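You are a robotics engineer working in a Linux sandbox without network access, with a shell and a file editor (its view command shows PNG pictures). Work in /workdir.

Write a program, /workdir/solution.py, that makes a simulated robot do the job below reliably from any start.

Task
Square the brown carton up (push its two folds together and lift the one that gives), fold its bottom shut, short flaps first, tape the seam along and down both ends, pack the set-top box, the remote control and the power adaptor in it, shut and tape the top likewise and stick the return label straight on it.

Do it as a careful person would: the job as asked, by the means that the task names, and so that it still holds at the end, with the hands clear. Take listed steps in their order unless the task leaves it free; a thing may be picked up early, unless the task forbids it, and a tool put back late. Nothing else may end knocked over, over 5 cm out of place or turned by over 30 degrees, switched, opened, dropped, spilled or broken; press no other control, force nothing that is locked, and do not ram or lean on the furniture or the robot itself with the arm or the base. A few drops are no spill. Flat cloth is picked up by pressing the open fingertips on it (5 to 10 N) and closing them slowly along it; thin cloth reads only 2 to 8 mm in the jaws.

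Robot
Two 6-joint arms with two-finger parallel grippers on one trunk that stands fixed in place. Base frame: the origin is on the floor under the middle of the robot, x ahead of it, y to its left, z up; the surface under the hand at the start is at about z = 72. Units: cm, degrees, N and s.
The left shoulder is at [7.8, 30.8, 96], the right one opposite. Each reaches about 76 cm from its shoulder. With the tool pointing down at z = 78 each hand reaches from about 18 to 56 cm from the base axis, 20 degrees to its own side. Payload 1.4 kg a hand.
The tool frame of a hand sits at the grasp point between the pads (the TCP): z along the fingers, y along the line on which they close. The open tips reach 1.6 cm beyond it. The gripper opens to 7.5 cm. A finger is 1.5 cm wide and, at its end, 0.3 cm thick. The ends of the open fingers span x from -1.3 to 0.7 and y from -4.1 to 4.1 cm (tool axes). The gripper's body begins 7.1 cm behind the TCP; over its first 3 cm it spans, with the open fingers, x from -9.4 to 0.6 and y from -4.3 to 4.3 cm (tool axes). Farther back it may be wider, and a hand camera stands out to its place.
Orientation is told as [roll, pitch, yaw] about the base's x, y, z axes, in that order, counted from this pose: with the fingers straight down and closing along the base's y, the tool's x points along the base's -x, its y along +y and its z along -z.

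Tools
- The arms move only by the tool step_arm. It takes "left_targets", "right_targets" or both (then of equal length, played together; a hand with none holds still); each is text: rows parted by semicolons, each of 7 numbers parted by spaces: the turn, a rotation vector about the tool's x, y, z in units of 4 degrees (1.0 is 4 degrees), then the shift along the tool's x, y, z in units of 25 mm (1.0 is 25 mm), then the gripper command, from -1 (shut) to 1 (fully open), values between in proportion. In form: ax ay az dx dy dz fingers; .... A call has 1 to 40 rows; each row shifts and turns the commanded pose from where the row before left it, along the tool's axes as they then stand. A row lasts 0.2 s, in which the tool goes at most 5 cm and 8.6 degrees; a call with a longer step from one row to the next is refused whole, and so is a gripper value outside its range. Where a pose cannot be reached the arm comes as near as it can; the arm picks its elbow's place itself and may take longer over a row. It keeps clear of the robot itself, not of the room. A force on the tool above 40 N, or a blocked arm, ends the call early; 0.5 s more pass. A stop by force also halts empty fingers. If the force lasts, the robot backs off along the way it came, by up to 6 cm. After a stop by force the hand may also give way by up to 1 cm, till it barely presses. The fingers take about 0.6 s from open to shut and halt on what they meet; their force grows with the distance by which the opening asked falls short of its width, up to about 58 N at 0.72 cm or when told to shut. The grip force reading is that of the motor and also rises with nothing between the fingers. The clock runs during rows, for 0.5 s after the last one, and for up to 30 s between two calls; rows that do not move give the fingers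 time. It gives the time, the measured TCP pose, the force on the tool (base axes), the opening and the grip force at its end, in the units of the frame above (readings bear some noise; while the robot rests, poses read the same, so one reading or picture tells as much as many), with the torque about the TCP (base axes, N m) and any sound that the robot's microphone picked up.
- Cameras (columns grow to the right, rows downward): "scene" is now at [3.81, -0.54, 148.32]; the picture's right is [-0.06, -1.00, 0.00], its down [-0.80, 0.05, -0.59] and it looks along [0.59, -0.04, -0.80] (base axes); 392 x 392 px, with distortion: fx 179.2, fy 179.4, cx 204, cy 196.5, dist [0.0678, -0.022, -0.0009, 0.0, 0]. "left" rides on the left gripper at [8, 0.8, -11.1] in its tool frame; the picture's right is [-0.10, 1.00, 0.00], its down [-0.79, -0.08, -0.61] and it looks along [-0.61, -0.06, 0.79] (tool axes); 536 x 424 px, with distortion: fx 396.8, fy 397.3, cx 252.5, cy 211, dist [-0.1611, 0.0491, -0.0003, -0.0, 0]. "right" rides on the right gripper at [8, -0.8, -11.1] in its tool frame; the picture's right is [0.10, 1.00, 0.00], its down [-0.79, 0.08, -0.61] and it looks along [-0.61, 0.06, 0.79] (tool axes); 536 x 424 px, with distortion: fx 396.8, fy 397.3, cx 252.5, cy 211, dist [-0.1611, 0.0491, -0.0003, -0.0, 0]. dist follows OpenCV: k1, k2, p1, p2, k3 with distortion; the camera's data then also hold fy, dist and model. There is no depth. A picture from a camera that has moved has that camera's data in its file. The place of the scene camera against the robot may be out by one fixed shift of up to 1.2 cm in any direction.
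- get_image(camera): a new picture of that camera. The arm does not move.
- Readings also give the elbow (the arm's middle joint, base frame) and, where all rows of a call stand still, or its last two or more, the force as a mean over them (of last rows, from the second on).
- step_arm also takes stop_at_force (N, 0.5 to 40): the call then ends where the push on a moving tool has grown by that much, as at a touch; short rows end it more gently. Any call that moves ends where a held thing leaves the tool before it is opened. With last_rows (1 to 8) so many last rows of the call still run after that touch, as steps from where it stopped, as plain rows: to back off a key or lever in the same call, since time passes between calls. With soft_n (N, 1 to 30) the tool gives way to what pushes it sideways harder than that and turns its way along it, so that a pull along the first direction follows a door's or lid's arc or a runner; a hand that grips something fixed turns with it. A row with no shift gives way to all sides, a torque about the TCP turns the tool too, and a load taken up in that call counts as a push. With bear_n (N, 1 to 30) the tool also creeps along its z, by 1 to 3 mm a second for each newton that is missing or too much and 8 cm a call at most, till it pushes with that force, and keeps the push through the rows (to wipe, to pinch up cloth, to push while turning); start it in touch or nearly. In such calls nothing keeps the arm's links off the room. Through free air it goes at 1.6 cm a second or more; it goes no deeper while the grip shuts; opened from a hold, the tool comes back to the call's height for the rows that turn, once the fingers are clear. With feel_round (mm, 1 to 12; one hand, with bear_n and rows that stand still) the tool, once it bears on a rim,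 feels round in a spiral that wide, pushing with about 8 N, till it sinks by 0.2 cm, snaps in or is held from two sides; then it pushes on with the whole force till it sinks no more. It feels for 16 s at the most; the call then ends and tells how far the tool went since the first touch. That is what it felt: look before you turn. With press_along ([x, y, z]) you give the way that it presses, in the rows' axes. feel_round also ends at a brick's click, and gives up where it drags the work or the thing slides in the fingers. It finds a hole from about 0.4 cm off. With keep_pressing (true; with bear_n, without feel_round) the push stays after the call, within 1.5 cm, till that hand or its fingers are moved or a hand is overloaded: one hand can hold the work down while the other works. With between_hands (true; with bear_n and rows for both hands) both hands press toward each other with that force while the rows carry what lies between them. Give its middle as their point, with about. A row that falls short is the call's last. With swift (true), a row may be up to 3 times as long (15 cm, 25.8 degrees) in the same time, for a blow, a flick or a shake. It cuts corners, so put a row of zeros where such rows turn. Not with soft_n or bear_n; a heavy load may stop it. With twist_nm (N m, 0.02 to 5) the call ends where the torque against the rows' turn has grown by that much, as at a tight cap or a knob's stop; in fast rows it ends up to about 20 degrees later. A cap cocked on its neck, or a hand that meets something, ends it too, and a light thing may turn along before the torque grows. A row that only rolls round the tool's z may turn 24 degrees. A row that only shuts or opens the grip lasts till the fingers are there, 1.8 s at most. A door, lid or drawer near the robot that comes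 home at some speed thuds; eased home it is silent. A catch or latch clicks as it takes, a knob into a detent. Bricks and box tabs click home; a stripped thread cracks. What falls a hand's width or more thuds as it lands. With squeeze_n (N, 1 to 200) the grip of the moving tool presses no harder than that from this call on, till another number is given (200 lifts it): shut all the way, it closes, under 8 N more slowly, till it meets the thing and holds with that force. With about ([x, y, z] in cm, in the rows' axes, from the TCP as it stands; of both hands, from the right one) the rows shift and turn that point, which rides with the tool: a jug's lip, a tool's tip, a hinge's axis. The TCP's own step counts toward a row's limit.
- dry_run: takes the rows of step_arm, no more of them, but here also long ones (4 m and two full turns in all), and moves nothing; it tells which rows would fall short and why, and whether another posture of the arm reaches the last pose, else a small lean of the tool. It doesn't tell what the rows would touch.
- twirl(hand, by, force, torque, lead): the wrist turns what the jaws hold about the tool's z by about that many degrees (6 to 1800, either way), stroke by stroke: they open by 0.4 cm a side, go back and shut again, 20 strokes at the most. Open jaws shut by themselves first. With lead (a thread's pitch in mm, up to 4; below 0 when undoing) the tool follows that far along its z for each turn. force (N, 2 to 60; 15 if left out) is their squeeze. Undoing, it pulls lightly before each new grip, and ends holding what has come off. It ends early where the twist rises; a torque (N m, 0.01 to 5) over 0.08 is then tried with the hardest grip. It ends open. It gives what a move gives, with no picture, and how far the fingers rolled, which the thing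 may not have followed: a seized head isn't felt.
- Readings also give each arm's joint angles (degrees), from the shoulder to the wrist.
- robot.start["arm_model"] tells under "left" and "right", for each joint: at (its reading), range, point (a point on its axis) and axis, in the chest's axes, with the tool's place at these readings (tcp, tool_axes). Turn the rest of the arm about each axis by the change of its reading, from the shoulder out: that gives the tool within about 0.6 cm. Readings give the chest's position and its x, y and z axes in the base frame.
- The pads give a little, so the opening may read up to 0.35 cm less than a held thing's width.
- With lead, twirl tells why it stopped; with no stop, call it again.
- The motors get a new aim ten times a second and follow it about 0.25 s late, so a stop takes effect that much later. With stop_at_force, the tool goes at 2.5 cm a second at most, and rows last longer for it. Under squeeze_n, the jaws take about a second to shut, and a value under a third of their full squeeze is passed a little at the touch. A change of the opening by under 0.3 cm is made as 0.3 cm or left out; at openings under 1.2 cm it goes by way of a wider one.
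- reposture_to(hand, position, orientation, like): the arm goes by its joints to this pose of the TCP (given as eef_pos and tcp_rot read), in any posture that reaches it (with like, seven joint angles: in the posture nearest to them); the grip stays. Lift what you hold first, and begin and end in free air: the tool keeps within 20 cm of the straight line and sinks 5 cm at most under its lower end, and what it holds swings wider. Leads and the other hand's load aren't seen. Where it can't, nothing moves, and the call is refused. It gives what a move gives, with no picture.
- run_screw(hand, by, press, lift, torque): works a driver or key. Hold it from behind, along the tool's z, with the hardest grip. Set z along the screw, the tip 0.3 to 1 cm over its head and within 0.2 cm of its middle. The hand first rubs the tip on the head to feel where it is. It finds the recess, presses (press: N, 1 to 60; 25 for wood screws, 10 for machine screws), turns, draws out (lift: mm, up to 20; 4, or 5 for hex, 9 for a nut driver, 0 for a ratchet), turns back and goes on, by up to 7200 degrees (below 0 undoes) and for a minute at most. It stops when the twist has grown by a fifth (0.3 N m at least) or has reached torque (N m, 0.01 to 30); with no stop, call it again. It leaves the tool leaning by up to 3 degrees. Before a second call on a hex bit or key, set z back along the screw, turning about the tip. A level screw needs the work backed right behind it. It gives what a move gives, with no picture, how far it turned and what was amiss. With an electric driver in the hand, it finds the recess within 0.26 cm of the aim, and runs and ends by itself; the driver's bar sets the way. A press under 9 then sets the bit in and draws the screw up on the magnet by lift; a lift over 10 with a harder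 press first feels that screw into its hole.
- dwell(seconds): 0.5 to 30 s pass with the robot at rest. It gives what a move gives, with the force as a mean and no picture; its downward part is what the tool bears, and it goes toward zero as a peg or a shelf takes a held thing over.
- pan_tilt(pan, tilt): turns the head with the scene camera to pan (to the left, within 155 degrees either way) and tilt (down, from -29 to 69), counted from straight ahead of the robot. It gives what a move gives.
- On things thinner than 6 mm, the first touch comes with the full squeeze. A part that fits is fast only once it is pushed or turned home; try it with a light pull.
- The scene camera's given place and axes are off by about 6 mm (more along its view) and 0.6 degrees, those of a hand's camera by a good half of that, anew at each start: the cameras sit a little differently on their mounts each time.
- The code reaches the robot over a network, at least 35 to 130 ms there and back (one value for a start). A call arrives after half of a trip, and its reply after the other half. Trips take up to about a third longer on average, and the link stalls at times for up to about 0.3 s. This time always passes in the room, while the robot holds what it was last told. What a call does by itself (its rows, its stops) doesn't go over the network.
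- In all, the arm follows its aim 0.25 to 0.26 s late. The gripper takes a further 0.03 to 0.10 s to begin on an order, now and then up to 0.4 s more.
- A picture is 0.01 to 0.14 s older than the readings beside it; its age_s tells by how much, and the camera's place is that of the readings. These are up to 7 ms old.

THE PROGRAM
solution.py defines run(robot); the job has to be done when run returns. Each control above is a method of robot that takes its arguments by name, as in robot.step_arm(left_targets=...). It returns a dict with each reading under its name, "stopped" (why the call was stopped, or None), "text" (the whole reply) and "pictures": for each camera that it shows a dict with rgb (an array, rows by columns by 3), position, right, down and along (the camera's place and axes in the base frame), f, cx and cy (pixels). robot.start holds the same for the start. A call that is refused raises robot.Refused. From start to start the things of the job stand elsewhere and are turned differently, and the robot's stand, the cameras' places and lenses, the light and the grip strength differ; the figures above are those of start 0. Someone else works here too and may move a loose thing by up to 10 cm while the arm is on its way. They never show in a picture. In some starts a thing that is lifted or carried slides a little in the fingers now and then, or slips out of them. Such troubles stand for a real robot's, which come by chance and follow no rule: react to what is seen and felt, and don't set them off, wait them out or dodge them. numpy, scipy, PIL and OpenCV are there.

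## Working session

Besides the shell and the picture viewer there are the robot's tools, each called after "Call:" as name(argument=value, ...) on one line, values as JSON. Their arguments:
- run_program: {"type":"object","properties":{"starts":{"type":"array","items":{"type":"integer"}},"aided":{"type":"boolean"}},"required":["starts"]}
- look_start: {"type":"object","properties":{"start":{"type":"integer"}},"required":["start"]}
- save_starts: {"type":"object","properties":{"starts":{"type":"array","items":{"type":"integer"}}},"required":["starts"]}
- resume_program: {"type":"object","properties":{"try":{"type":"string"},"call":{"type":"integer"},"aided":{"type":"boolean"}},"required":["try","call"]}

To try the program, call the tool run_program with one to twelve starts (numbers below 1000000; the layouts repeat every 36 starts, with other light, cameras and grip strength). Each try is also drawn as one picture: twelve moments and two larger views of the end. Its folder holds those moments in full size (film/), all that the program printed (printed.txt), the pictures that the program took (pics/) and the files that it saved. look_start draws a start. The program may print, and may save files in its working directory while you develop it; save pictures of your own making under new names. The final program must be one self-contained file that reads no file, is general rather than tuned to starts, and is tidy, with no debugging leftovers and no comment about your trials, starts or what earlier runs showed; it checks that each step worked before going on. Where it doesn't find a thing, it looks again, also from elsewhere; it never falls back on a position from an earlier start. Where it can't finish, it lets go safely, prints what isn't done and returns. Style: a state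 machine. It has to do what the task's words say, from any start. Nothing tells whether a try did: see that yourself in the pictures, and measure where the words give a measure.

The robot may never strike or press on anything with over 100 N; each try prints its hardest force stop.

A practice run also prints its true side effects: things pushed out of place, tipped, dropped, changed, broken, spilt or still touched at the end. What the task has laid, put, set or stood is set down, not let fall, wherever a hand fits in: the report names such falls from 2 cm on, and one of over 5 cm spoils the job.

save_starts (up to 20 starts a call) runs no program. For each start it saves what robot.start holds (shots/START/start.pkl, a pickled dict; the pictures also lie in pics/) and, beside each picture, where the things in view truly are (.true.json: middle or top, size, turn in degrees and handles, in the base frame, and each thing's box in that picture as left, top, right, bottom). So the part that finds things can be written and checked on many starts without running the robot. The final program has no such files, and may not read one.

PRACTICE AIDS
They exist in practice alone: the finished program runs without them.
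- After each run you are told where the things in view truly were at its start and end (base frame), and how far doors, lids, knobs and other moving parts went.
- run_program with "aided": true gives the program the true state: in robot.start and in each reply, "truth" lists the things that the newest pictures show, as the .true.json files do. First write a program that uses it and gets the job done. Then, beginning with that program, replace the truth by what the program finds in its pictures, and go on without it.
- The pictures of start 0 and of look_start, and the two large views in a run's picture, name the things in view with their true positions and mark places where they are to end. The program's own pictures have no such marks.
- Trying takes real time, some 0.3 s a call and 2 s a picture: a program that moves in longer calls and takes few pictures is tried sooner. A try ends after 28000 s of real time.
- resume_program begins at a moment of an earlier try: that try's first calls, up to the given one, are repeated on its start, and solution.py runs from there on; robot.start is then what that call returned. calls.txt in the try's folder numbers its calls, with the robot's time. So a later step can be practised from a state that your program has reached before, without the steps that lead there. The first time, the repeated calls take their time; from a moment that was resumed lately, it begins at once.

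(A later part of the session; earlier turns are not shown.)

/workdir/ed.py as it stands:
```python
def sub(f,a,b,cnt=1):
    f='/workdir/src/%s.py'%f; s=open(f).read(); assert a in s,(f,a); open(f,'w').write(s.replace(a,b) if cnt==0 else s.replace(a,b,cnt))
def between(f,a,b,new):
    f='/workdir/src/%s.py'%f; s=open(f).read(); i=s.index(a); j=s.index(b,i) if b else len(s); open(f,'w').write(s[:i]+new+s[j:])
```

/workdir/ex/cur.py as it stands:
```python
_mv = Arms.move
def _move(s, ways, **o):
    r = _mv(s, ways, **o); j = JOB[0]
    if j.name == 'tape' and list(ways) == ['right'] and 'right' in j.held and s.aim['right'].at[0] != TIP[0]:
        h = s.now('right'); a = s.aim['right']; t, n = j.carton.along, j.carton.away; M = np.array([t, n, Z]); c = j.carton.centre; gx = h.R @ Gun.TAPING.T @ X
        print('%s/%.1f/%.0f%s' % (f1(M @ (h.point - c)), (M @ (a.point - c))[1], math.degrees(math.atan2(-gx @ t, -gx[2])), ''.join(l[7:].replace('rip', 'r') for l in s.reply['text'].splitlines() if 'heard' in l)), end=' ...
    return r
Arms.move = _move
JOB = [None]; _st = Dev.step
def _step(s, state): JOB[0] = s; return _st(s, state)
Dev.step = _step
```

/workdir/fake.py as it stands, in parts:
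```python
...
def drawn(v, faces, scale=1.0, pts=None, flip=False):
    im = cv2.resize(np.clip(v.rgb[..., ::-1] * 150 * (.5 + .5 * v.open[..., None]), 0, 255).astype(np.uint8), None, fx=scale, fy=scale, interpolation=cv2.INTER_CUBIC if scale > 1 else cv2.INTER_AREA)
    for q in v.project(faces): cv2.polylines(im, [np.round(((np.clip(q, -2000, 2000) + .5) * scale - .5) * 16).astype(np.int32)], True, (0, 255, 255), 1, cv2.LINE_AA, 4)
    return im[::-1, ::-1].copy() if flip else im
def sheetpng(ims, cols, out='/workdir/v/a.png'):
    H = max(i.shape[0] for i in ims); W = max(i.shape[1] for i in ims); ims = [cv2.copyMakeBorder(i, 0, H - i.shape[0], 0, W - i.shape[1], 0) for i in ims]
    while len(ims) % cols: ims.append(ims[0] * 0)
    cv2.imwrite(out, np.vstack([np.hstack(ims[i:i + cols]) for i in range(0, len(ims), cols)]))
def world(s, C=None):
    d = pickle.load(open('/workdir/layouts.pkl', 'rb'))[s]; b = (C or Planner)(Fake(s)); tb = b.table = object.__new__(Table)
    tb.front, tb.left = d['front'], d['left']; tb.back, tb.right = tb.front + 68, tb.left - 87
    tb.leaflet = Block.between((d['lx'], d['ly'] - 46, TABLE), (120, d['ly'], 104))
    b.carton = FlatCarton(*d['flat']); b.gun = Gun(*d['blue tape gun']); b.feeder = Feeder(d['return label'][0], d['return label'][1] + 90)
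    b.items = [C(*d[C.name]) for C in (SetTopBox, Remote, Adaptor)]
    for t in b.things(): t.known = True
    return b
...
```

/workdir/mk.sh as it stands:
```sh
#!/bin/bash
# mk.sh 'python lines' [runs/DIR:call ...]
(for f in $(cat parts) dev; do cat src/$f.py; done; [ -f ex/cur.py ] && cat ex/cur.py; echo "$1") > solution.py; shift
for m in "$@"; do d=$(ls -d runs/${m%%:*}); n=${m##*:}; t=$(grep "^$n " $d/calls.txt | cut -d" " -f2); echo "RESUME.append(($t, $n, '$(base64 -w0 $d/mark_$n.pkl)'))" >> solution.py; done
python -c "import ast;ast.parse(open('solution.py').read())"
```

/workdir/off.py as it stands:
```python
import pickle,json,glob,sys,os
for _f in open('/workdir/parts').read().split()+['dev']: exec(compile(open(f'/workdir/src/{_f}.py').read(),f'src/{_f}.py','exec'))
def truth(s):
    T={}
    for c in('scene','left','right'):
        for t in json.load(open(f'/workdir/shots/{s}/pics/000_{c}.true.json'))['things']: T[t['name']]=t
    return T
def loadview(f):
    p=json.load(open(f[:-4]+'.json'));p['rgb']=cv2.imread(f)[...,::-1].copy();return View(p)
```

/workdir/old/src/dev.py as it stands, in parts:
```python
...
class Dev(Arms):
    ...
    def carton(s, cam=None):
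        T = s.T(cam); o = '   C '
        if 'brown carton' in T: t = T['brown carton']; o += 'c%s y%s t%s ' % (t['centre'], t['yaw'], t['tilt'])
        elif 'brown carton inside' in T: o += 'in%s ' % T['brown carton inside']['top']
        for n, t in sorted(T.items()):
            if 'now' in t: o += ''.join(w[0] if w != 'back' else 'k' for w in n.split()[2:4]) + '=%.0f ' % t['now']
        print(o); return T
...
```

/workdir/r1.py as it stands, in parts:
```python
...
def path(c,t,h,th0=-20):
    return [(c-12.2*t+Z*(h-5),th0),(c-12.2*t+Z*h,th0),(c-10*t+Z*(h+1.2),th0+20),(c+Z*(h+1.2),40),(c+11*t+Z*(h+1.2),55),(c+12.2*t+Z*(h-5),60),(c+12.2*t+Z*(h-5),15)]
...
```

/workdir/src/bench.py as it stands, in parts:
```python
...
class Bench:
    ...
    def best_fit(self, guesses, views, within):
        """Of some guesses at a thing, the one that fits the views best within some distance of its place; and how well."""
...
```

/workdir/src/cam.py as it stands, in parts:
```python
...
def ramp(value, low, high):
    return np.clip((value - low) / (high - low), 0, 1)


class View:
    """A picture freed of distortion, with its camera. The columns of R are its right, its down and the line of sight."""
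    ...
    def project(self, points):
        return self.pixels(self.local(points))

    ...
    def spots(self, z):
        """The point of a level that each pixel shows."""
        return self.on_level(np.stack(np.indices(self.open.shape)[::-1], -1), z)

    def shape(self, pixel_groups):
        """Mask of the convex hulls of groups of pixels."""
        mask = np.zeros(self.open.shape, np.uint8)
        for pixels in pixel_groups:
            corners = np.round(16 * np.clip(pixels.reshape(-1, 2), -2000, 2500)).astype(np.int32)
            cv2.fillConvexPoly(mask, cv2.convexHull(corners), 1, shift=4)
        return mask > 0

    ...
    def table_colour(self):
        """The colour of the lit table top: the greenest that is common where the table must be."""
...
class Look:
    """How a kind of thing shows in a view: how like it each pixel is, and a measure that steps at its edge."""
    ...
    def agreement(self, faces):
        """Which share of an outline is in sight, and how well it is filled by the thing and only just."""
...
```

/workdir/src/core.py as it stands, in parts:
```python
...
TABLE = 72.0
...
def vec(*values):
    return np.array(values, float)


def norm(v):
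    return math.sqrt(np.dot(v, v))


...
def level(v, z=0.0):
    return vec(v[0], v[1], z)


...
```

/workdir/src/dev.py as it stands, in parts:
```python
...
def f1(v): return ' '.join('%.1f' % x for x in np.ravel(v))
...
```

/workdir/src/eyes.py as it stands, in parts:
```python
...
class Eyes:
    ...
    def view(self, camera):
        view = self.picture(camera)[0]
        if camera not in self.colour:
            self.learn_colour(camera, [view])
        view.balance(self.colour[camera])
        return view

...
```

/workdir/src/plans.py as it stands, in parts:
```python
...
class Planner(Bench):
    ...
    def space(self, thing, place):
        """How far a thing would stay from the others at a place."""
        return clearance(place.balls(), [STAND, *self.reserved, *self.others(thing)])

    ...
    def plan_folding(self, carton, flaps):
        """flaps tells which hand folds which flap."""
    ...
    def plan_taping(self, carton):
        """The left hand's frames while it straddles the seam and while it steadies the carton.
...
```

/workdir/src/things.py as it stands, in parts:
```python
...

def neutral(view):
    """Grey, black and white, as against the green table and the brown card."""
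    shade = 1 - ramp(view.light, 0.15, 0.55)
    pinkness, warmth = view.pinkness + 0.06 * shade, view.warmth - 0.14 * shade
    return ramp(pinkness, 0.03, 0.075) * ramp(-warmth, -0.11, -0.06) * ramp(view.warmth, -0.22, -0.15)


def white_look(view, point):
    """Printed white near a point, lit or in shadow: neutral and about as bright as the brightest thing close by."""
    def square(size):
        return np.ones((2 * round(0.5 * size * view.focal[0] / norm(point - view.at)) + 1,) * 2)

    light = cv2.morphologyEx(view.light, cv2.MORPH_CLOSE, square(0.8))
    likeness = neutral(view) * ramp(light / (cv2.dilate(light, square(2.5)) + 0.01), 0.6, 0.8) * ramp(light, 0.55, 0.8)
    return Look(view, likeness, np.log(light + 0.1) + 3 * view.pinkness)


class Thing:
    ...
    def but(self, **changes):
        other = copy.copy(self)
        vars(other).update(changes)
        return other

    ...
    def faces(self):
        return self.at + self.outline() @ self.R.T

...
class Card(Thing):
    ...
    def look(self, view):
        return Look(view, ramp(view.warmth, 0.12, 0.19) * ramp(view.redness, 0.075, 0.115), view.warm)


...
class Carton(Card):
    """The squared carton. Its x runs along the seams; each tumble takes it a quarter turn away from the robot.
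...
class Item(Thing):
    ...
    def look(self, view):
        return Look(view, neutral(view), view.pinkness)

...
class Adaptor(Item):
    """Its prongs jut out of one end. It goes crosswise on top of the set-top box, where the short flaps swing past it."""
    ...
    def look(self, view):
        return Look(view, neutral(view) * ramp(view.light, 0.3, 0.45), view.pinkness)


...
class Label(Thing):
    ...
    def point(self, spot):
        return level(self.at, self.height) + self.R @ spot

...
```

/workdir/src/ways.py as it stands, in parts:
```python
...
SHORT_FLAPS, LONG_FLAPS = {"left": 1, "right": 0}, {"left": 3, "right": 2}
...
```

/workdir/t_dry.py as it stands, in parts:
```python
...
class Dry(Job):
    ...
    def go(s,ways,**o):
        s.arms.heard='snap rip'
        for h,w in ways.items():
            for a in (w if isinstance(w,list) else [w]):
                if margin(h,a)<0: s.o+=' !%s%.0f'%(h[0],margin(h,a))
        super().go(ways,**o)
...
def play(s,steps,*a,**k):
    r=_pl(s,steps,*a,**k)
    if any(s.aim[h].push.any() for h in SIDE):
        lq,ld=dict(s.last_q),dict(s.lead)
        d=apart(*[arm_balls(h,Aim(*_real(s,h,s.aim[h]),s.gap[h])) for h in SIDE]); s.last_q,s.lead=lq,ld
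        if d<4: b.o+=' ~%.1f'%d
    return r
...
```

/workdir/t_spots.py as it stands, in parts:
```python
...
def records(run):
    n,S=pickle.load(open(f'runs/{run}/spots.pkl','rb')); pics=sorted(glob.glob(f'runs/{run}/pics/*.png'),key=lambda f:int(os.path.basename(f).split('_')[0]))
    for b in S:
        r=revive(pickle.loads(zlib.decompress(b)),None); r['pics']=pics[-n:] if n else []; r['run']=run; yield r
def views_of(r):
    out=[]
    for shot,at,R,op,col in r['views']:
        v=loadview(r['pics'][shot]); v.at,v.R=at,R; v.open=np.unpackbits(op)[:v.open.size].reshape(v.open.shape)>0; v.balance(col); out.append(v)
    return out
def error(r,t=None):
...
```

View /workdir/v/a.png

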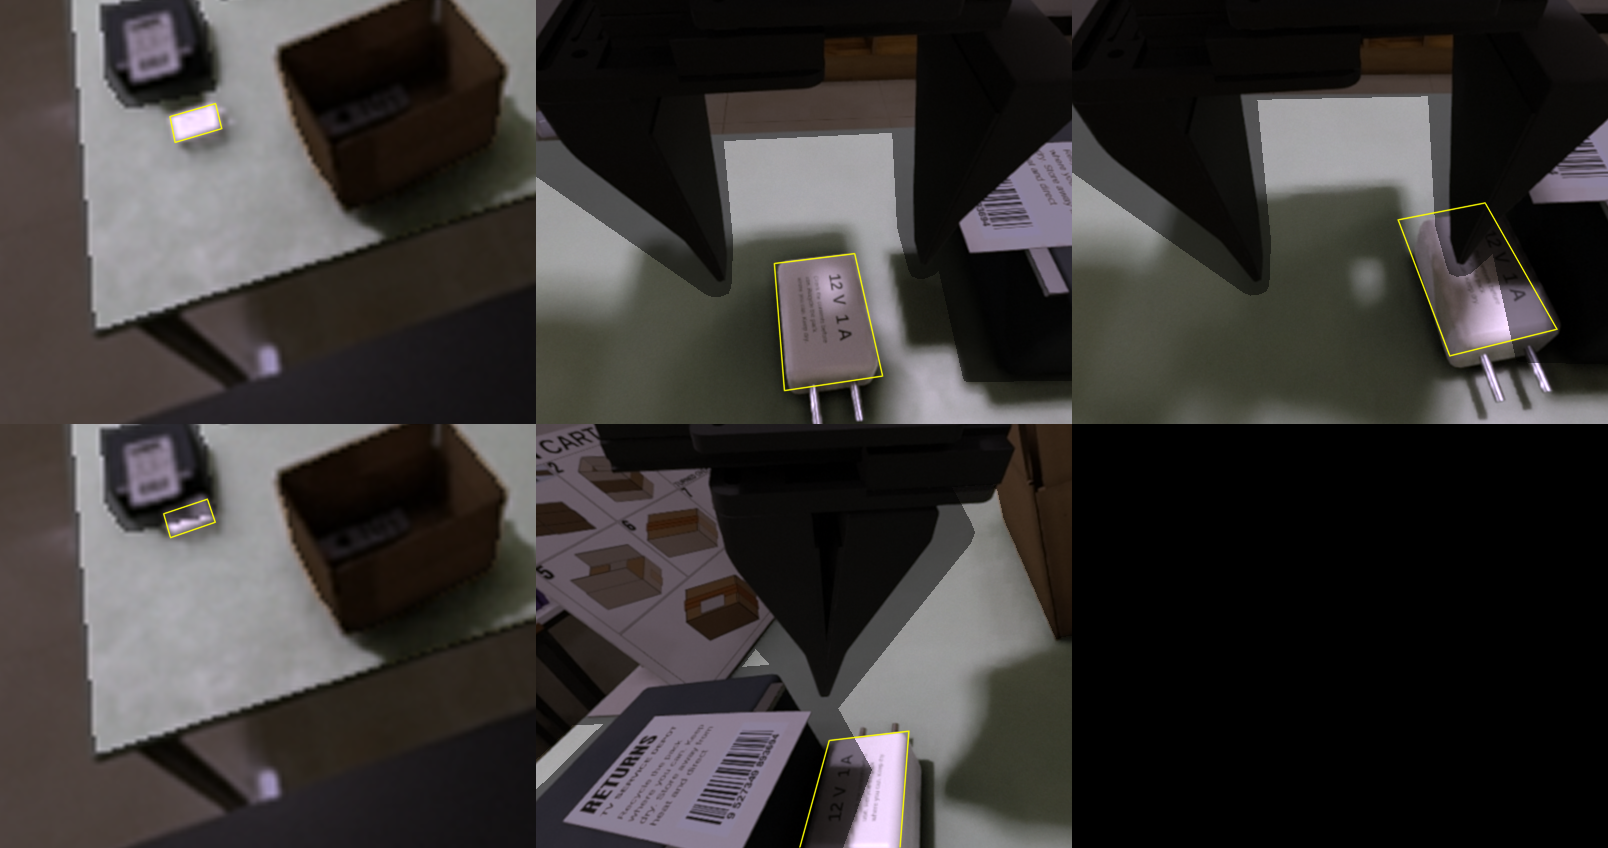

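```bash
cd /workdir; cat > /tmp/g.py <<'E'
from t_spots import *
R=[r for r in records('115_start3') if r['found'].name=='power adaptor' and r['n'] in (447,453,468,486)]
ims=[]
for r in R:
    vs=views_of(r); t=r['found']
    print(r['n'],f1(r['guesses'][0].at),f1(r['found'].at),'%.0f q%.2f'%(r['found'].yaw,r['quality']),r['T'].get('power adaptor',{}).get('centre'),[f1(t.look(v).agreement(t.faces())) for v in vs])
    v=vs[-1]; ims.append(drawn(v,t.faces(),0.7,flip=True))
    ims.append(cv2.resize(cv2.cvtColor((255*t.look(v).likeness*(.3+.7*v.open)).astype(np.uint8),cv2.COLOR_GRAY2BGR),None,fx=.7,fy=.7)[::-1,::-1])
    u,w=v.project(t.point(0*X) if 0 else level(t.at,t.height)).astype(int); print(f1(v.rgb[w,u]*100), '%.2f %.3f %.3f'%(v.light[w,u],v.pinkness[w,u],v.warmth[w,u]))
sheetpng(ims,4)
E
python - < /tmp/g.py
```

```text
447 34.3 6.1 0.0 34.5 6.6 0.0 69 q0.70 [34.4, 5.1, 73.5] ['0.3 0.8', '1.0 0.7']
105.0 99.7 110.3 1.12 0.081 -0.028
453 34.5 6.6 0.0 34.0 5.8 0.0 63 q0.44 [34.4, 5.1, 73.5] ['0.3 0.6', '1.0 0.4']
60.3 54.5 54.4 0.58 0.048 0.042
468 34.4 6.6 0.0 34.2 5.8 0.0 72 q0.46 [34.4, 5.1, 73.5] ['0.2 0.7', '1.0 0.4']
44.6 39.4 38.3 0.43 0.046 0.059
486 34.7 6.5 0.0 34.1 5.6 0.0 68 q0.36 [34.4, 5.1, 73.5] ['0.3 0.4', '1.0 0.3']
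66.7 61.4 62.3 0.64 0.049 0.029
```

View /workdir/v/a.png

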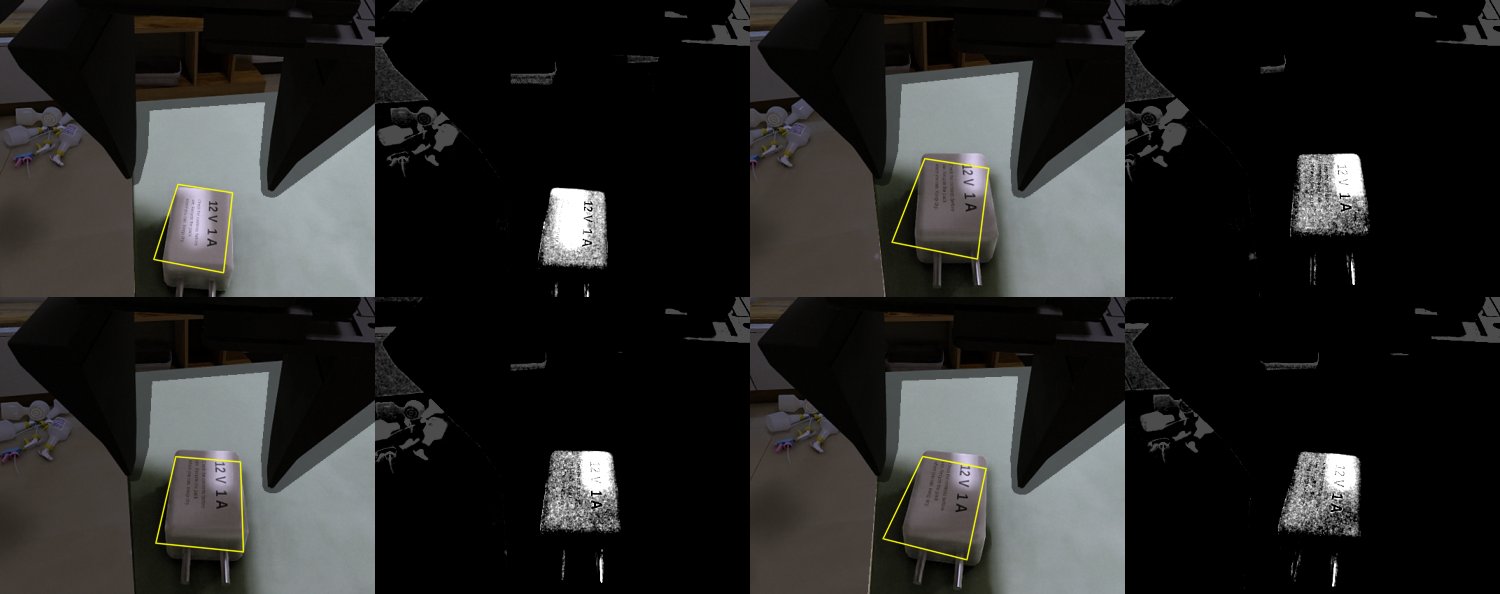

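```bash
cd /workdir; cat > t_refit.py <<'E'
from t_spots import *
RUNS=[os.path.basename(os.path.dirname(f)) for f in sorted(glob.glob('runs/*/spots.pkl'))]
def gather(name,runs=RUNS):
    out=[]
    for run in runs:
        try:
            for r in records(run):
                if r['found'].name==name and r['state']!='survey' and error(r) is not None and r['found'].floor==TABLE: out.append(r)
        except Exception as e: pass
    return out
def refit(R,label='',show=False):
    b=object.__new__(Bench); by=collections.defaultdict(list)
    for r in R:
        b.table=r['table']; t,q=b.best_fit(r['guesses'],views_of(r),min(r['within'],14)); e=error(r,t); r['new']=t
        by['near' if len(r['views'])>1 else 'far'].append(np.r_[e,q])
        if show and (norm(e[:2])>1.3 or abs(e[2])>5 or q<0.6): print('  ',r['run'],r['n'],len(r['views']),f1(e),'%.2f'%q)
    for k,E in sorted(by.items()):
        E=np.array(E); print(label,k,len(E),'rms',f1(np.sqrt((E[:,:3]**2).mean(0))),'max',f1(np.abs(E[:,:3]).max(0)),'q %.2f %.2f %.2f'%tuple(np.percentile(E[:,3],(0,15,50))))
E
cat > /tmp/g.py <<'E'
from t_refit import *
import off
R=gather('power adaptor'); print(len(R), collections.Counter(r['run'] for r in R))
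G=Adaptor.look.__globals__
def neut(view,albedo):
    shade = 1 - ramp(view.light/albedo, 0.15, 0.55)
    pinkness, warmth = view.pinkness + 0.06 * shade, view.warmth - 0.14 * shade
    return ramp(pinkness, 0.03, 0.075) * ramp(-warmth, -0.11, -0.06) * ramp(view.warmth, -0.22, -0.15)
refit(R,'now')
Adaptor.look=lambda s,v: Look(v,neut(v,1.5)*ramp(v.light,.3,.45),v.pinkness); refit(R,'alb')
Adaptor.look=lambda s,v: Look(v,neut(v,1.5)*ramp(v.light,.3,.4),np.log(v.light+.1)+3*v.pinkness); refit(R,'alb+light',1)
Adaptor.look=lambda s,v: Look(v,neut(v,1.7)*ramp(v.light,.3,.4),np.log(v.light+.1)+6*v.pinkness); refit(R,'alb+light6')
E
time python - < /tmp/g.py
```

```text
46 Counter({'115_start3': 17, '115_start0': 10, '112_start4': 6, '107_start4': 5, '111_start4': 5, '114_start4': 3})
now far 16 rms 0.7 0.4 2.0 max 0.9 1.2 4.8 q 0.57 0.85 0.87
now near 30 rms 2.7 2.9 22.8 max 10.6 11.0 80.2 q 0.36 0.64 0.78
alb far 16 rms 0.7 0.4 2.0 max 0.9 1.2 4.8 q 0.60 0.83 0.86
alb near 30 rms 2.7 2.9 20.5 max 10.6 11.0 80.1 q 0.54 0.76 0.82
   107_start4 292 2 5.6 -10.6 -74.8 0.70
   107_start4 304 2 5.6 -10.7 -73.8 0.70
   107_start4 316 2 -10.4 -3.6 21.9 0.69
   111_start4 384 2 1.2 -0.7 2.9 0.84
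   111_start4 387 2 1.5 -0.7 -0.6 0.78
   112_start4 387 2 1.5 -0.7 -0.8 0.79
   115_start0 325 2 -1.5 1.5 -1.5 0.53
   115_start3 398 2 0.8 1.1 -0.2 0.75
   115_start3 404 1 0.8 0.9 -3.5 0.57
   115_start3 411 2 1.3 1.2 -2.1 0.76
alb+light far 16 rms 0.7 0.3 1.6 max 0.9 0.9 3.5 q 0.57 0.82 0.85
alb+light near 30 rms 2.6 2.9 19.7 max 10.4 10.7 74.8 q 0.53 0.75 0.83
alb+light6 far 16 rms 0.7 0.3 1.8 max 0.9 1.1 4.1 q 0.62 0.79 0.83
alb+light6 near 30 rms 2.6 2.9 19.9 max 10.4 10.7 75.6 q 0.63 0.77 0.83
real	1m3.175s
user	1m2.548s
sys	0m1.375s
```

```bash
cd /workdir; cat > /tmp/g.py <<'E'
from t_refit import *
runs=[r for r in RUNS if r>'108']
R=gather('power adaptor',runs)
def neut(view,albedo):
    shade = 1 - ramp(view.light/albedo, 0.15, 0.55)
    pinkness, warmth = view.pinkness + 0.06 * shade, view.warmth - 0.14 * shade
    return ramp(pinkness, 0.03, 0.075) * ramp(-warmth, -0.11, -0.06) * ramp(view.warmth, -0.22, -0.15)
R=[r for r in R if len(r['views'])>1]
S=[r for n in ('set-top box','remote control') for r in gather(n,runs) if len(r['views'])>1]
refit(R,'now'); refit(S,'others')
Adaptor.look=lambda s,v: Look(v,neut(v,1.7)*ramp(v.light,.3,.4),np.log(v.light+.1)+6*v.pinkness); refit(R,'alb+light6')
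def balance(self, table_colour):
    self.rgb = self.rgb / table_colour.astype(np.float32)
    r, g, b = np.moveaxis(cv2.GaussianBlur(self.rgb, (0, 0), 0.5 if self.focal[0]<250 else 1.1), -1, 0)
    self.light, self.warm = (r + g + b) / 3, r - b
    self.warmth, self.redness = (r - b) / (r + b + 0.12), (r - g) / (r + g + 0.12)
    self.pinkness = (r + b - 2 * g) / (2 * g + 0.12)
View.balance=balance
refit(R,'blur',1); refit(S,'others blur',1)
E
time python - < /tmp/g.py
```

```text
now near 27 rms 1.0 0.6 10.9 max 1.9 2.1 53.9 q 0.36 0.61 0.79
others near 24 rms 0.8 0.3 1.8 max 1.5 0.6 3.9 q 0.67 0.79 0.84
alb+light6 near 27 rms 1.0 0.6 1.4 max 1.6 1.5 3.4 q 0.63 0.79 0.83
   111_start4 384 2 1.2 -0.6 3.0 0.84
   111_start4 387 2 1.5 -0.7 -0.6 0.80
   112_start4 387 2 1.5 -0.7 -0.9 0.80
   115_start0 325 2 -1.6 1.5 -1.8 0.64
   115_start3 398 2 0.8 1.1 -0.8 0.75
   115_start3 411 2 1.4 1.3 -3.3 0.78
blur near 27 rms 1.0 0.6 1.5 max 1.6 1.5 3.3 q 0.64 0.79 0.84
   115_start0 321 2 -1.3 -0.3 -1.2 0.86
   115_start0 325 2 -1.3 -0.5 -1.1 0.87
   115_start0 337 2 -1.5 -0.5 -2.2 0.87
   115_start0 342 2 -1.3 -0.6 -1.2 0.89
   111_start4 357 2 -1.4 0.3 0.0 0.97
   111_start4 361 2 1.4 -0.3 0.5 0.96
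others blur near 24 rms 0.8 0.3 1.9 max 1.5 0.6 3.8 q 0.73 0.80 0.87
real	0m43.817s
user	0m43.521s
sys	0m1.029s
```

```bash
cd /workdir; cat > /tmp/e.py <<'E'
from ed import *
between('things','def neutral(view):','def white_look','''def neutral(view, brightness=1.0):
    """Grey, black and white, as against the green table and the brown card. Shadows are tinted, so allow for that."""
    shade = 1 - ramp(view.light / brightness, 0.15, 0.55)
    pinkness, warmth = view.pinkness + 0.06 * shade, view.warmth - 0.14 * shade
    return ramp(pinkness, 0.03, 0.075) * ramp(-warmth, -0.11, -0.06) * ramp(view.warmth, -0.22, -0.15)


''')
sub('things','return Look(view, neutral(view) * ramp(view.light, 0.3, 0.45), view.pinkness)','return Look(view, neutral(view, 1.7) * ramp(view.light, 0.3, 0.4), np.log(view.light + 0.1) + 6 * view.pinkness)')
sub('things','likeness = neutral(view) * ramp(light /','likeness = neutral(view, 1.7) * ramp(light /')
E
python - < /tmp/e.py; rm ex/cur.py; ./mk.sh ""; sed -i "s/s.arms.heard='snap rip'/pass/; s/^    r=_pl(s,steps,\*a,\*\*k)/    r=_pl(s,steps,*a,**k); s.heard='snap rip'/; s/if d<4: b.o/if d<2: b.o/" t_dry.py; cat off.py | head -20; (python t_dry.py $(seq 0 2 35) > /tmp/d0.txt 2>&1 &); python t_dry.py $(seq 1 2 35) > /tmp/d1.txt 2>&1 & sleep 575; cat /tmp/d0.txt /tmp/d1.txt | wc -l
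```

```text
import pickle,json,glob,sys,os
for _f in open('/workdir/parts').read().split()+['dev']: exec(compile(open(f'/workdir/src/{_f}.py').read(),f'src/{_f}.py','exec'))
def truth(s):
    T={}
    for c in('scene','left','right'):
        for t in json.load(open(f'/workdir/shots/{s}/pics/000_{c}.true.json'))['things']: T[t['name']]=t
    return T
def loadview(f):
    p=json.load(open(f[:-4]+'.json'));p['rgb']=cv2.imread(f)[...,::-1].copy();return View(p)
30
```

```bash
sleep 100; cat /tmp/d0.txt /tmp/d1.txt | sort -n | cut -c1-330
```

```text
0  R30/2.5| drag10||| t39,-15,95/1.2|| R30/2.2| f0.9| s45,-17,130/1.2 f1.0| T1.0 R15/1.6|| t43,-17,95/1.2| t45,-19,95/1.3|| R0/1.1 P0.6| L0/0.4>39,2 R0/2.5 P0.7| drag7 R14/1.4 P0.4|| f0.9| s45,-15,136/1.1 f0.8| T1.3 R15/1.6|| L1.3| ~2.0|| R20/2.5| 9s 843s
1  R20/2.5| drag15||| t43,-15,95/0.7|| R20/2.5| f0.9| s45,-15,130/1.2 f1.1| T0.9 R15/1.5|| t45,-15,95/1.2| t45,-15,95/1.3|| R0/0.8 P0.6| drag3 L12/2.0>32,2 R0/2.5 P0.7| L0/1.0>38,4 R12/1.0 P0.4|| f0.9| s43,-17,130/1.2 f1.0| T0.9 R15/1.5|| L1.0| ~2.0 ~1.6|| R20/2.5| 17s 855s
2  R20/2.5| drag10||| t43,-15,95/0.7|| R20/2.5| f0.9| s41,-25,130/-0.4 !r-1 f1.2| T0.1 R15/1.6|| s45,-15,95/-0.4 t45,-15,95/2.1| t45,-15,95/1.3|| R0/1.7 P0.6| L0/1.8>26,2 R8/1.9 P0.9| R12/1.5 P0.4|| f0.9| s39,-27,130/0.5 f1.0| T0.4 R15/1.6|| L1.1| ~1.5 ~1.1|| R20/2.5| 121s 851s
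3  R20/2.5| drag10||| t43,-15,95/0.7|| R20/0.9| f0.9| s45,-15,130/1.2 f1.1| T0.9 R15/1.7|| t45,-15,95/1.2| t45,-15,95/1.3|| L40/2.5>34,4 R0/1.4 P0.6| L40/2.5>37,4 R12/1.5 P0.3| L12/1.1>34,6 R14/1.5 P0.4|| f0.9| s45,-15,136/1.1 f0.8| T1.3 R15/1.7|| L1.3||| R20/2.5| 9s 870s
4  R38/2.5| drag11||| t43,-15,95/0.7|| R30/0.4| f0.9| s45,-15,130/1.2 f1.1| T0.9 R15/1.4|| t45,-15,95/1.2| t45,-15,95/1.3|| L0/1.6>35,4 R0/1.7 P0.6| L12/1.7>35,6 R0/1.4 P0.7| R14/0.6 P0.4|| f0.9| s45,-15,136/1.1 f0.8| T1.3 R15/1.4|| L1.3||| R20/2.5| 9s 847s
5  R38/1.5| drag20||| t45,-15,85/1.0|| R38/2.5| f0.8| s45,-17,130/1.2 f1.0| T1.0 R15/1.6|| t45,-17,95/1.2| t45,-17,95/1.3|| R0/0.9 P0.6| R14/0.2 P0.8| drag3 L25/1.2>38,2 R12/1.1 P0.4|| f0.9| s45,-15,136/1.1 f0.8| T1.3 R15/1.6|| L1.0| ~1.6|| R20/2.5| 9s 848s
6  R20/2.5| drag9||| t43,-15,95/0.7|| R20/2.5| f0.9| s45,-15,130/1.2 f1.1| T0.9 R15/2.0|| t45,-15,95/1.2| t45,-15,95/1.3|| L12/2.5>30,4 R0/2.5 P0.6| L0/2.3>36,4 R0/1.0 P0.7| drag28 R12/2.5 P0.4|| f0.9| s43,-17,130/1.2 f1.0| T0.9 R15/2.0|| L1.0| ~2.0 ~1.6|| R20/2.5| 22s 864s
7  R38/2.5| drag11||| t47,-11,85/1.2|| R38/1.6| f0.9| s47,-15,130/1.2 f1.0| T0.9 R15/1.7|| t51,-11,95/1.2| t45,-15,95/1.3|| R14/0.6 P0.8| L25/1.2>40,4 R0/1.2 P0.7| L55/1.7>40,8 R12/1.3 P0.4|| f0.9| s45,-15,136/1.1 f0.8| T1.3 R15/1.7|| L1.3||| R20/2.5| 9s 853s
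8  R30/2.5| drag8||| t39,-23,85/1.2|| R30/1.8| f0.7| s43,-23,130/0.5 f1.3| T1.0 R15/1.5|| s49,-21,95/0.5 t45,-21,95/1.4| t39,-23,95/1.3|| R0/2.5 P0.6| L0/1.1>35,2 R0/2.5 P0.7| L26/0.8>38,2 R12/2.1 P0.4|| f0.9| s43,-17,130/1.2 f1.0| T0.9 R15/1.5|| L1.0| ~2.0 ~1.6|| R20/2.5| 85s 870s
9  R30/2.5| drag9||| t43,-15,95/0.7|| R30/0.7| f0.9| s43,-17,130/1.2 f1.1| T0.9 R15/1.5|| s43,-15,95/1.2 t45,-15,95/2.1| t43,-15,95/1.5|| L25/0.6>32,4 R0/1.8 P0.6| L14/1.0>35,4 R8/2.0 P0.9| drag19 L0/0.4>38,4 R14/1.7 P0.4|| f0.9| s43,-17,130/1.2 f1.0| T0.9 R15/1.5|| L1.0| ~2.0 ~1.6|| R20/2.5| 30s 906s
10  R20/2.5| drag12||| t43,-15,95/0.7|| R20/0.9| f0.9| s45,-15,130/1.2 f1.1| T0.9 R15/1.7|| t45,-15,95/1.2| t45,-15,95/1.3|| L0/0.8>34,6 R14/1.6 P0.8| L25/0.6>34,4 R0/1.4 P0.7| L0/2.5>37,4 R12/1.2 P0.4|| f0.9| s45,-15,136/1.1 f0.8| T1.3 R15/1.7|| L1.0||| R20/2.5| 11s 872s
11  R20/2.2| drag18||| t43,-13,95/0.8|| R20/2.5| f0.9| s45,-15,130/1.2 f1.1| T0.9 R15/1.5|| t45,-15,95/1.2| t45,-15,95/1.3|| L0/2.5>35,4 R0/1.4 P0.6| L0/2.5>35,4 R0/1.1 P0.7| L0/0.4>35,4 R12/1.7 P0.4|| f0.9| s43,-17,130/1.2 f1.0| T0.9 R15/1.5|| L1.0| ~2.0 ~1.6|| R20/2.5| 19s 861s
12  R38/2.5| drag9||| t45,-13,85/0.7|| R38/1.8| f0.9| s45,-15,130/1.2 f1.1| T0.9 R15/1.6|| t49,-15,95/1.2| t45,-15,95/1.3|| L40/0.7>39,6 R12/1.3 P0.6| L25/1.0>39,4 R0/1.3 P0.7| L25/2.5>39,8 R12/1.5 P0.4|| f0.9| s45,-15,136/1.1 f0.8| T1.3 R15/1.6|| L1.3| ~2.0|| R30/2.2| 11s 865s
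13  R20/2.5| drag19||| t43,-15,95/0.7|| R20/2.5| f0.9| s41,-25,130/-0.4 !r-1 f1.2| T0.1 R15/1.6|| s43,-15,95/-0.4 t45,-15,95/2.1| t43,-15,95/0.9|| R0/0.5 P0.6| L0/0.4>29,4 R0/2.2 P0.7| drag3 L40/1.4>32,4 R12/2.5 P0.4|| f0.9| s39,-27,130/0.5 f1.0| T0.4 R15/1.6|| L1.1| ~1.5 ~1.1|| R20/2.5| 111s 884s
14  R20/2.5| drag4||| t43,-15,95/0.7|| R20/2.5| f0.9| s45,-15,130/1.2 f1.1| T0.9 R15/1.8|| t45,-15,95/1.2| t45,-15,95/1.3|| R0/1.9 P0.6| L0/2.5>32,2 R8/1.7 P0.9| L12/0.6>35,6 R12/1.4 P0.4|| f0.9| s43,-17,130/1.2 f1.0| T0.9 R15/1.8|| L1.0| ~2.0 ~1.6|| R20/2.5| 23s 844s
15  R38/2.5| drag8||| t45,-15,85/1.2|| R38/2.5| f0.8| s45,-15,130/1.2 f1.1| T0.9 R15/1.3|| t49,-15,95/1.2| t45,-15,95/1.3|| L25/2.5>39,6 R0/1.1 P0.6| drag18 R14/0.7 P0.8| L40/0.7>39,6 R14/2.2 P0.4|| f0.9| s45,-15,136/1.1 f0.8| T1.3 R15/1.3|| L1.3||| R20/2.5| 12s 862s
16  R38/2.5| drag28| drag26||| t39,-23,85/1.2|| R38/2.2| f0.7| s43,-19,130/0.8 f1.0| T0.9 R15/1.4|| s39,-21,95/0.8 t43,-21,95/2.1| t39,-21,95/1.8|| R8/1.3 P0.9| R8/0.5 P0.8| drag17 R12/2.3 P0.4|| f0.9| s43,-17,130/1.2 f1.0| T0.7 R15/1.4|| L1.0| ~2.0 ~1.6|| R20/2.5| 35s 873s
17  R38/2.5| drag14||| t39,-25,85/1.2|| R38/2.5| f0.7| s47,-21,130/0.5 f0.7| T0.1 R15/1.3|| t41,-27,85/0.5| t39,-23,95/1.3|| drag4 R0/1.5 P0.6| R0/2.5 P0.7| R14/1.8 P0.4|| f0.9| s43,-17,130/1.2 f1.0| T0.9 R15/1.3|| L1.0| ~2.0 ~1.6|| R38/1.9| 74s 828s
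18  R20/2.5| drag21||| t43,-15,95/0.7|| R20/2.4| f0.9| s45,-15,130/1.2 f1.1| T0.9 R15/1.5|| t47,-15,95/1.2| t45,-15,95/1.3|| L0/2.5>36,4 R0/1.3 P0.6| L0/2.5>39,4 R0/1.4 P0.7| L0/0.6>36,6 R12/1.0 P0.4|| f0.9| s45,-15,136/1.1 f0.8| T1.3 R15/1.5|| L0.8||| R20/2.5| 12s 863s
19  R38/2.5| drag10||| t41,-17,95/0.9|| R30/0.6| f0.9| s43,-19,130/0.8 f1.0| T0.9 R15/1.2|| s41,-17,95/0.8 t45,-17,95/1.6| t41,-17,95/2.1|| drag5 R8/0.8 P0.9| R14/0.6 P0.8| R14/0.3 P0.4|| f0.9| s45,-15,136/1.1 f0.8| T1.3 R15/1.2|| L1.0| ~2.0|| R20/2.5| 22s 835s
20  R38/2.5| drag9||| t45,-21,85/0.6|| R38/1.5| s45,-19,105/2.1 f0.7| s45,-19,130/0.5 f1.1| T1.1 R15/1.3|| t49,-21,95/0.5| t45,-19,95/1.3|| L26/0.5>39,2 R0/2.5 P0.6| L12/0.3>39,2 R0/2.5 P0.7| L40/0.4>39,2 R14/2.2 P0.4|| f0.9| s45,-15,136/1.1 f0.8| T1.3 R15/1.3|| L1.3| ~2.0|| R30/2.5| 64s 892s
21  R38/2.5| drag19||| s45,-17,85/2.1 t45,-19,85/1.0|| R38/1.5| f0.7| s47,-21,130/0.5 f0.7| T1.1 R15/1.3|| t49,-17,95/0.5| t45,-17,95/1.3|| drag4 R55/0.4>42,-38 TROUBLE pack no free way for the right arm 71s 430s
22  R38/2.5| drag18||| t39,-25,85/0.9|| R38/1.4| f0.7| s41,-25,130/-0.4 !r-1 f1.2| T0.1 R15/1.5|| s45,-25,95/-0.4 t43,-25,95/1.2| t41,-25,95/1.2|| R0/1.3 P0.6| R0/2.5 P0.7| L25/2.0>38,2 R12/2.5 P0.4|| f0.7| s43,-17,130/1.2 f1.0| T0.9 R15/1.5|| L1.0| ~2.0 ~1.6|| R38/2.1| 84s 853s
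23  R38/2.5| drag13||| t45,-15,85/0.5|| R30/0.6| f0.8| s45,-17,130/1.2 f1.0| T1.0 R15/1.6|| t49,-15,95/1.2| t45,-15,95/1.3|| L14/0.5>38,4 R0/1.1 P0.6| L0/2.5>38,4 R0/1.5 P0.7| L25/0.4>38,6 R12/1.3 P0.4|| f0.9| s45,-15,136/1.1 f0.8| T1.3 R15/1.6|| L1.3| ~2.0|| R30/1.6| 22s 866s
24  R30/2.5| drag10||| t43,-15,95/0.7|| R30/2.0| f0.9| s45,-15,130/1.2 f1.1| T0.9 R15/1.9|| t45,-15,95/1.2| t45,-15,95/1.3|| L0/2.5>33,6 R0/2.5 P0.6| L12/2.0>36,4 R8/1.8 P0.9| L12/1.3>39,4 R14/1.9 P0.4|| f0.9| s45,-15,136/1.1 f0.8| T1.3 R15/1.9|| L1.3||| R20/2.5| 11s 865s
25  R38/2.5| drag13||| t45,-15,85/1.2|| R38/2.5| f0.8| s45,-15,130/1.2 f1.1| T0.9 R15/1.3|| t49,-15,95/1.2| t45,-15,95/1.3|| L25/1.2>39,6 R0/1.1 P0.6| L0/1.4>39,4 R0/1.4 P0.7| drag27 TROUBLE pack no free way for the right arm 14s 482s
26  R38/2.4| drag10||| t49,-11,85/0.6|| R30/0.4| f0.7| s49,-19,130/0.5 f0.7| T0.9 R15/2.2|| t53,-9,85/0.5| t49,-15,95/1.2|| L40/0.4>42,4 R12/2.0 P0.5| L40/2.5>42,4 R12/2.0 P0.3| L0/2.5>42,10 R14/1.5 P0.4|| f0.9| s49,-13,136/0.5 f0.9| T0.9 R15/2.2|| L1.3| ~2.0|| R38/2.5| 150s 880s
27  R38/2.5| drag11||| t45,-15,85/1.2|| R38/2.5| f0.8| s45,-15,130/1.2 f1.1| T0.9 R15/1.7|| t49,-15,95/0.9| t45,-15,95/1.3|| L12/2.1>39,6 R12/1.3 P0.6| L12/2.5>39,4 R0/1.3 P0.7| drag19 R26/0.5>39,6 R14/1.8 P0.4|| f0.9| s45,-13,136/1.1 f1.0| T1.1 R15/1.7|| L1.0| ~1.8 ~1.5|| R20/2.5| 21s 891s
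29  R30/2.5| drag23||| t43,-15,95/0.7|| R20/0.5| f0.9| s45,-15,130/1.2 f1.1| T0.9 R15/1.6|| t45,-15,95/1.2| t45,-15,95/1.3|| L0/2.5>34,4 R0/1.8 P0.6| L40/2.5>37,4 R12/1.4 P0.3| L12/2.0>37,4 R12/1.1 P0.4|| f0.9| s45,-15,136/1.1 f0.8| T1.3 R15/1.6|| L0.8| ~2.0|| R20/2.5| 11s 867s
31  R38/2.5| drag15||| t43,-15,95/0.7|| R38/2.5| f0.9| s45,-15,130/1.2 f1.1| T0.9 R15/2.0|| t45,-15,95/1.2| t45,-15,95/1.3|| L0/2.5>34,4 R0/1.8 P0.6| L0/2.5>37,4 R0/1.5 P0.7| L40/0.4>37,6 R14/1.2 P0.4|| f0.9| s45,-15,136/1.1 f0.8| T1.3 R15/2.0|| L1.3||| R20/2.5| 10s 867s
33  R30/2.5| drag19||| t39,-21,85/1.2|| R30/2.5| f0.9| s43,-23,130/0.5 f1.3| T1.0 R15/1.4|| s45,-21,95/0.5 t45,-21,95/1.5| t43,-21,95/1.3|| R14/1.0 P0.9| R12/0.3 P0.3| R25/2.2>39,2 R12/2.4 P0.4|| f0.7| s43,-17,130/1.2 f1.0| T0.9 R15/1.4|| L0.8| ~1.7|| R20/2.5| 83s 863s
35  R38/2.5| R0/2.5>45,-6| drag6||| s43,-23,85/1.5 t45,-23,85/0.5|| R38/2.5| f0.3| s45,-25,130/-5.3 TROUBLE fold_long the carton is out of reach 42s 216s
```

```bash
cd /workdir; sleep 120; cat /tmp/d0.txt /tmp/d1.txt | sort -n | grep -E "^(28|30|32|34) " | cut -c1-330; cat > /tmp/g.py <<'E'
from fake import *
for k in (2,13,22,17,35):
    b=world(k); b.gun.at=vec(b.table.front+22,b.table.right+8,0); b.gun.yaw=10
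    print(k,'front %.0f leaflet x%.0f y%.0f..%.0f feeder'%(b.table.front,b.table.leaflet.centre[0]-b.table.leaflet.size[0]/2,b.table.leaflet.centre[1]-b.table.leaflet.size[1]/2,b.table.leaflet.centre[1]+b.table.leaflet.size[1]/2),f1(b.feeder.at[:2]),[f1(i.at[:2]) for i in b.items])
    b.carton=Carton(vec(43,-15,0),95).but(tumbles=1,known=True,flaps=vec(88,88,0,0))
    for yaw in (130,136):
      for x in (43,45,47):
        print('  psi%d x%d'%(yaw,x),' | '.join('%4.1f %4.1f %4.1f'%tuple(max(-9,s) for s in (b.plan_taping(c)[2],b.plan_folding(c,LONG_FLAPS)[1],b.space(b.carton,c))) for y in (-23,-19,-15) for c in [b.carton.but(at=vec(x,y,0),yaw=yaw)]))
E
time python - < /tmp/g.py
```

```text
28  R38/2.5||| t41,-19,85/1.0|| R38/2.5| f0.9| s43,-19,130/0.6 f1.0| T0.9 R15/1.2|| s41,-19,95/0.7 t45,-19,95/2.1| t45,-19,95/1.3|| R0/1.9 P0.6| L8/0.5>30,2 R0/2.5 P0.7| L40/2.0>39,2 R14/1.3 P0.4|| f0.9| s43,-17,130/1.2 f1.0| T0.9 R15/1.2|| s39,-23,130/1.2 L1.0| ~1.7|| R38/2.0| 84s 863s
30  R30/2.5| drag8||| t43,-15,95/0.7|| R30/1.9| f0.9| s45,-15,130/1.2 f1.1| T0.9 R15/1.7|| t45,-15,95/1.2| t45,-15,95/1.3|| L14/0.7>33,4 R0/2.5 P0.6| L40/1.2>36,4 R12/1.6 P0.3| L12/2.5>36,6 R14/1.9 P0.4|| f0.9| s45,-15,136/1.1 f0.8| T1.3 R15/1.7|| L1.3||| R20/2.5| 18s 875s
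2 front 20 leaflet x62 y-52..-6 feeder 58.0 9.2 ['27.1 12.0', '44.3 14.0', '38.8 6.1']
  psi130 x43 -0.7  1.3  6.1 | -0.7  1.0  6.1 | -0.7  1.0  4.4
  psi130 x45 -2.7  1.0  4.1 | -2.7  1.1  4.1 | -2.7  1.1  4.1
  psi130 x47 -4.7  0.9  2.1 | -4.7  1.0  2.1 | -4.7  1.0  2.1
  psi136 x43 -2.7  0.8  5.8 | -2.7  0.9  5.8 | -2.7  1.0  4.9
  psi136 x45 -4.7  1.0  3.8 | -4.7  1.0  3.8 | -4.7  0.9  3.8
  psi136 x47 -6.7  1.0  1.8 | -6.7  0.9  1.8 | -6.7  1.0  1.8
13 front 20 leaflet x62 y-51..-5 feeder 53.3 4.2 ['26.5 10.0', '42.4 15.8', '44.0 4.6']
  psi130 x43 -1.1  1.3  5.7 | -1.1  1.0  5.0 | -1.1  1.0  1.4
  psi130 x45 -3.1  1.0  3.7 | -3.1  1.1  3.7 | -3.1  1.1  0.7
  psi130 x47 -5.1  0.9  1.7 | -5.1  1.0  1.7 | -5.1  1.0  1.7
  psi136 x43 -3.1  0.8  5.4 | -3.1  0.9  5.4 | -3.1  1.0  2.3
  psi136 x45 -5.1  1.0  3.4 | -5.1  1.0  3.4 | -5.1  0.9  1.3
  psi136 x47 -7.1  1.0  1.4 | -7.1  0.9  1.4 | -7.1  1.0  1.2
22 front 25 leaflet x67 y-61..-15 feeder 59.7 -3.9 ['34.5 -5.8', '34.2 5.1', '44.1 -5.8']
  psi130 x43  1.0  1.3  0.2 |  0.9  1.0 -0.1 |  0.9  1.0 -0.1
  psi130 x45  1.3  1.0 -0.1 |  1.1  1.1 -0.1 |  0.9  1.1 -0.1
  psi130 x47 -0.3  0.9 -0.1 | -0.3  1.0 -0.1 | -0.3  1.0 -0.1
  psi136 x43  1.5  0.8  0.9 | -0.5  0.9 -0.1 | -0.5  1.0 -0.1
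  psi136 x45 -0.3  1.0 -0.1 | -0.3  1.0 -0.1 | -0.3  0.9 -0.1
  psi136 x47 -2.3  1.0 -0.1 | -2.3  0.9 -0.1 | -2.3  1.0 -0.1
17 front 25 leaflet x67 y-61..-15 feeder 61.9 1.9 ['36.2 -6.5', '35.9 4.8', '52.2 -3.4']
  psi130 x43  1.0  1.3  1.2 |  0.9  1.0 -0.1 |  0.9  1.0 -0.1
  psi130 x45  1.3  1.0  2.0 |  1.1  1.1 -0.1 |  0.9  1.1 -0.1
  psi130 x47  0.1  0.9  3.5 |  0.1  1.0  1.0 |  0.1  1.0 -0.1
  psi136 x43  1.5  0.8  1.0 | -0.5  0.9 -0.0 | -0.5  1.0 -0.0
  psi136 x45  0.1  1.0  1.5 |  0.1  1.0 -0.0 |  0.1  0.9 -0.0
  psi136 x47 -1.9  1.0  2.6 | -1.9  0.9  0.0 | -1.9  1.0 -0.0
35 front 34 leaflet x76 y-61..-15 feeder 68.4 -2.7 ['45.7 -6.2', '44.7 5.2', '59.8 -0.1']
  psi130 x43  1.0  1.3  1.4 |  0.9  1.0 -0.1 |  0.9  1.0 -0.1
  psi130 x45  1.3  1.0  0.7 |  1.1  1.1 -0.1 |  0.9  1.1 -0.1
  psi130 x47  1.2  0.9  0.1 |  0.9  1.0 -0.1 |  0.9  1.0 -0.1
  psi136 x43  1.5  0.8  2.0 | -0.5  0.9 -0.0 | -0.5  1.0 -0.0
  psi136 x45  1.4  1.0  1.4 |  1.5  1.0 -0.0 |  1.3  0.9 -0.0
  psi136 x47  1.6  1.0  0.7 |  1.2  0.9 -0.0 |  1.5  1.0 -0.0
real	0m33.483s
user	0m33.074s
sys	0m0.071s
```

```bash
cd /workdir; cat /tmp/d0.txt | sort -n | grep -E "^(32|34) " | cut -c1-330; python - <<'E'
import cv2,glob
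a=cv2.imread('runs/115_start2/film/08_394s.png'); print(a.shape)
b=cv2.imread('runs/115_start2/pics/048_scene.png'); b=cv2.resize(b[0:260,60:320],None,fx=2.3,fy=2.3,interpolation=cv2.INTER_CUBIC)
a=cv2.resize(a,(int(a.shape[1]*b.shape[0]/a.shape[0]),b.shape[0]))
import numpy as np
cv2.imwrite('v/a.png',np.hstack([a,b]))
E
```

```text
32  R20/2.5| drag11||| t45,-15,85/0.8|| R20/2.5| f0.8| s41,-25,130/-0.4 !r-1 f1.2| T0.1 R15/1.5|| s45,-15,95/-0.4 t45,-15,95/2.1| t45,-15,95/1.3|| L25/2.5>29,2 R0/2.5 P0.6| L40/0.4>29,4 R0/2.4 P0.7| drag12 L12/0.5>32,4 R12/1.7 P0.4|| f0.9| s41,-25,130/0.1 f0.9| T0.1 R15/1.5|| s41,-15,130/0.1 L1.1| ~1.8|| R20/2.5| 114s 925s
(400, 640, 3)
```

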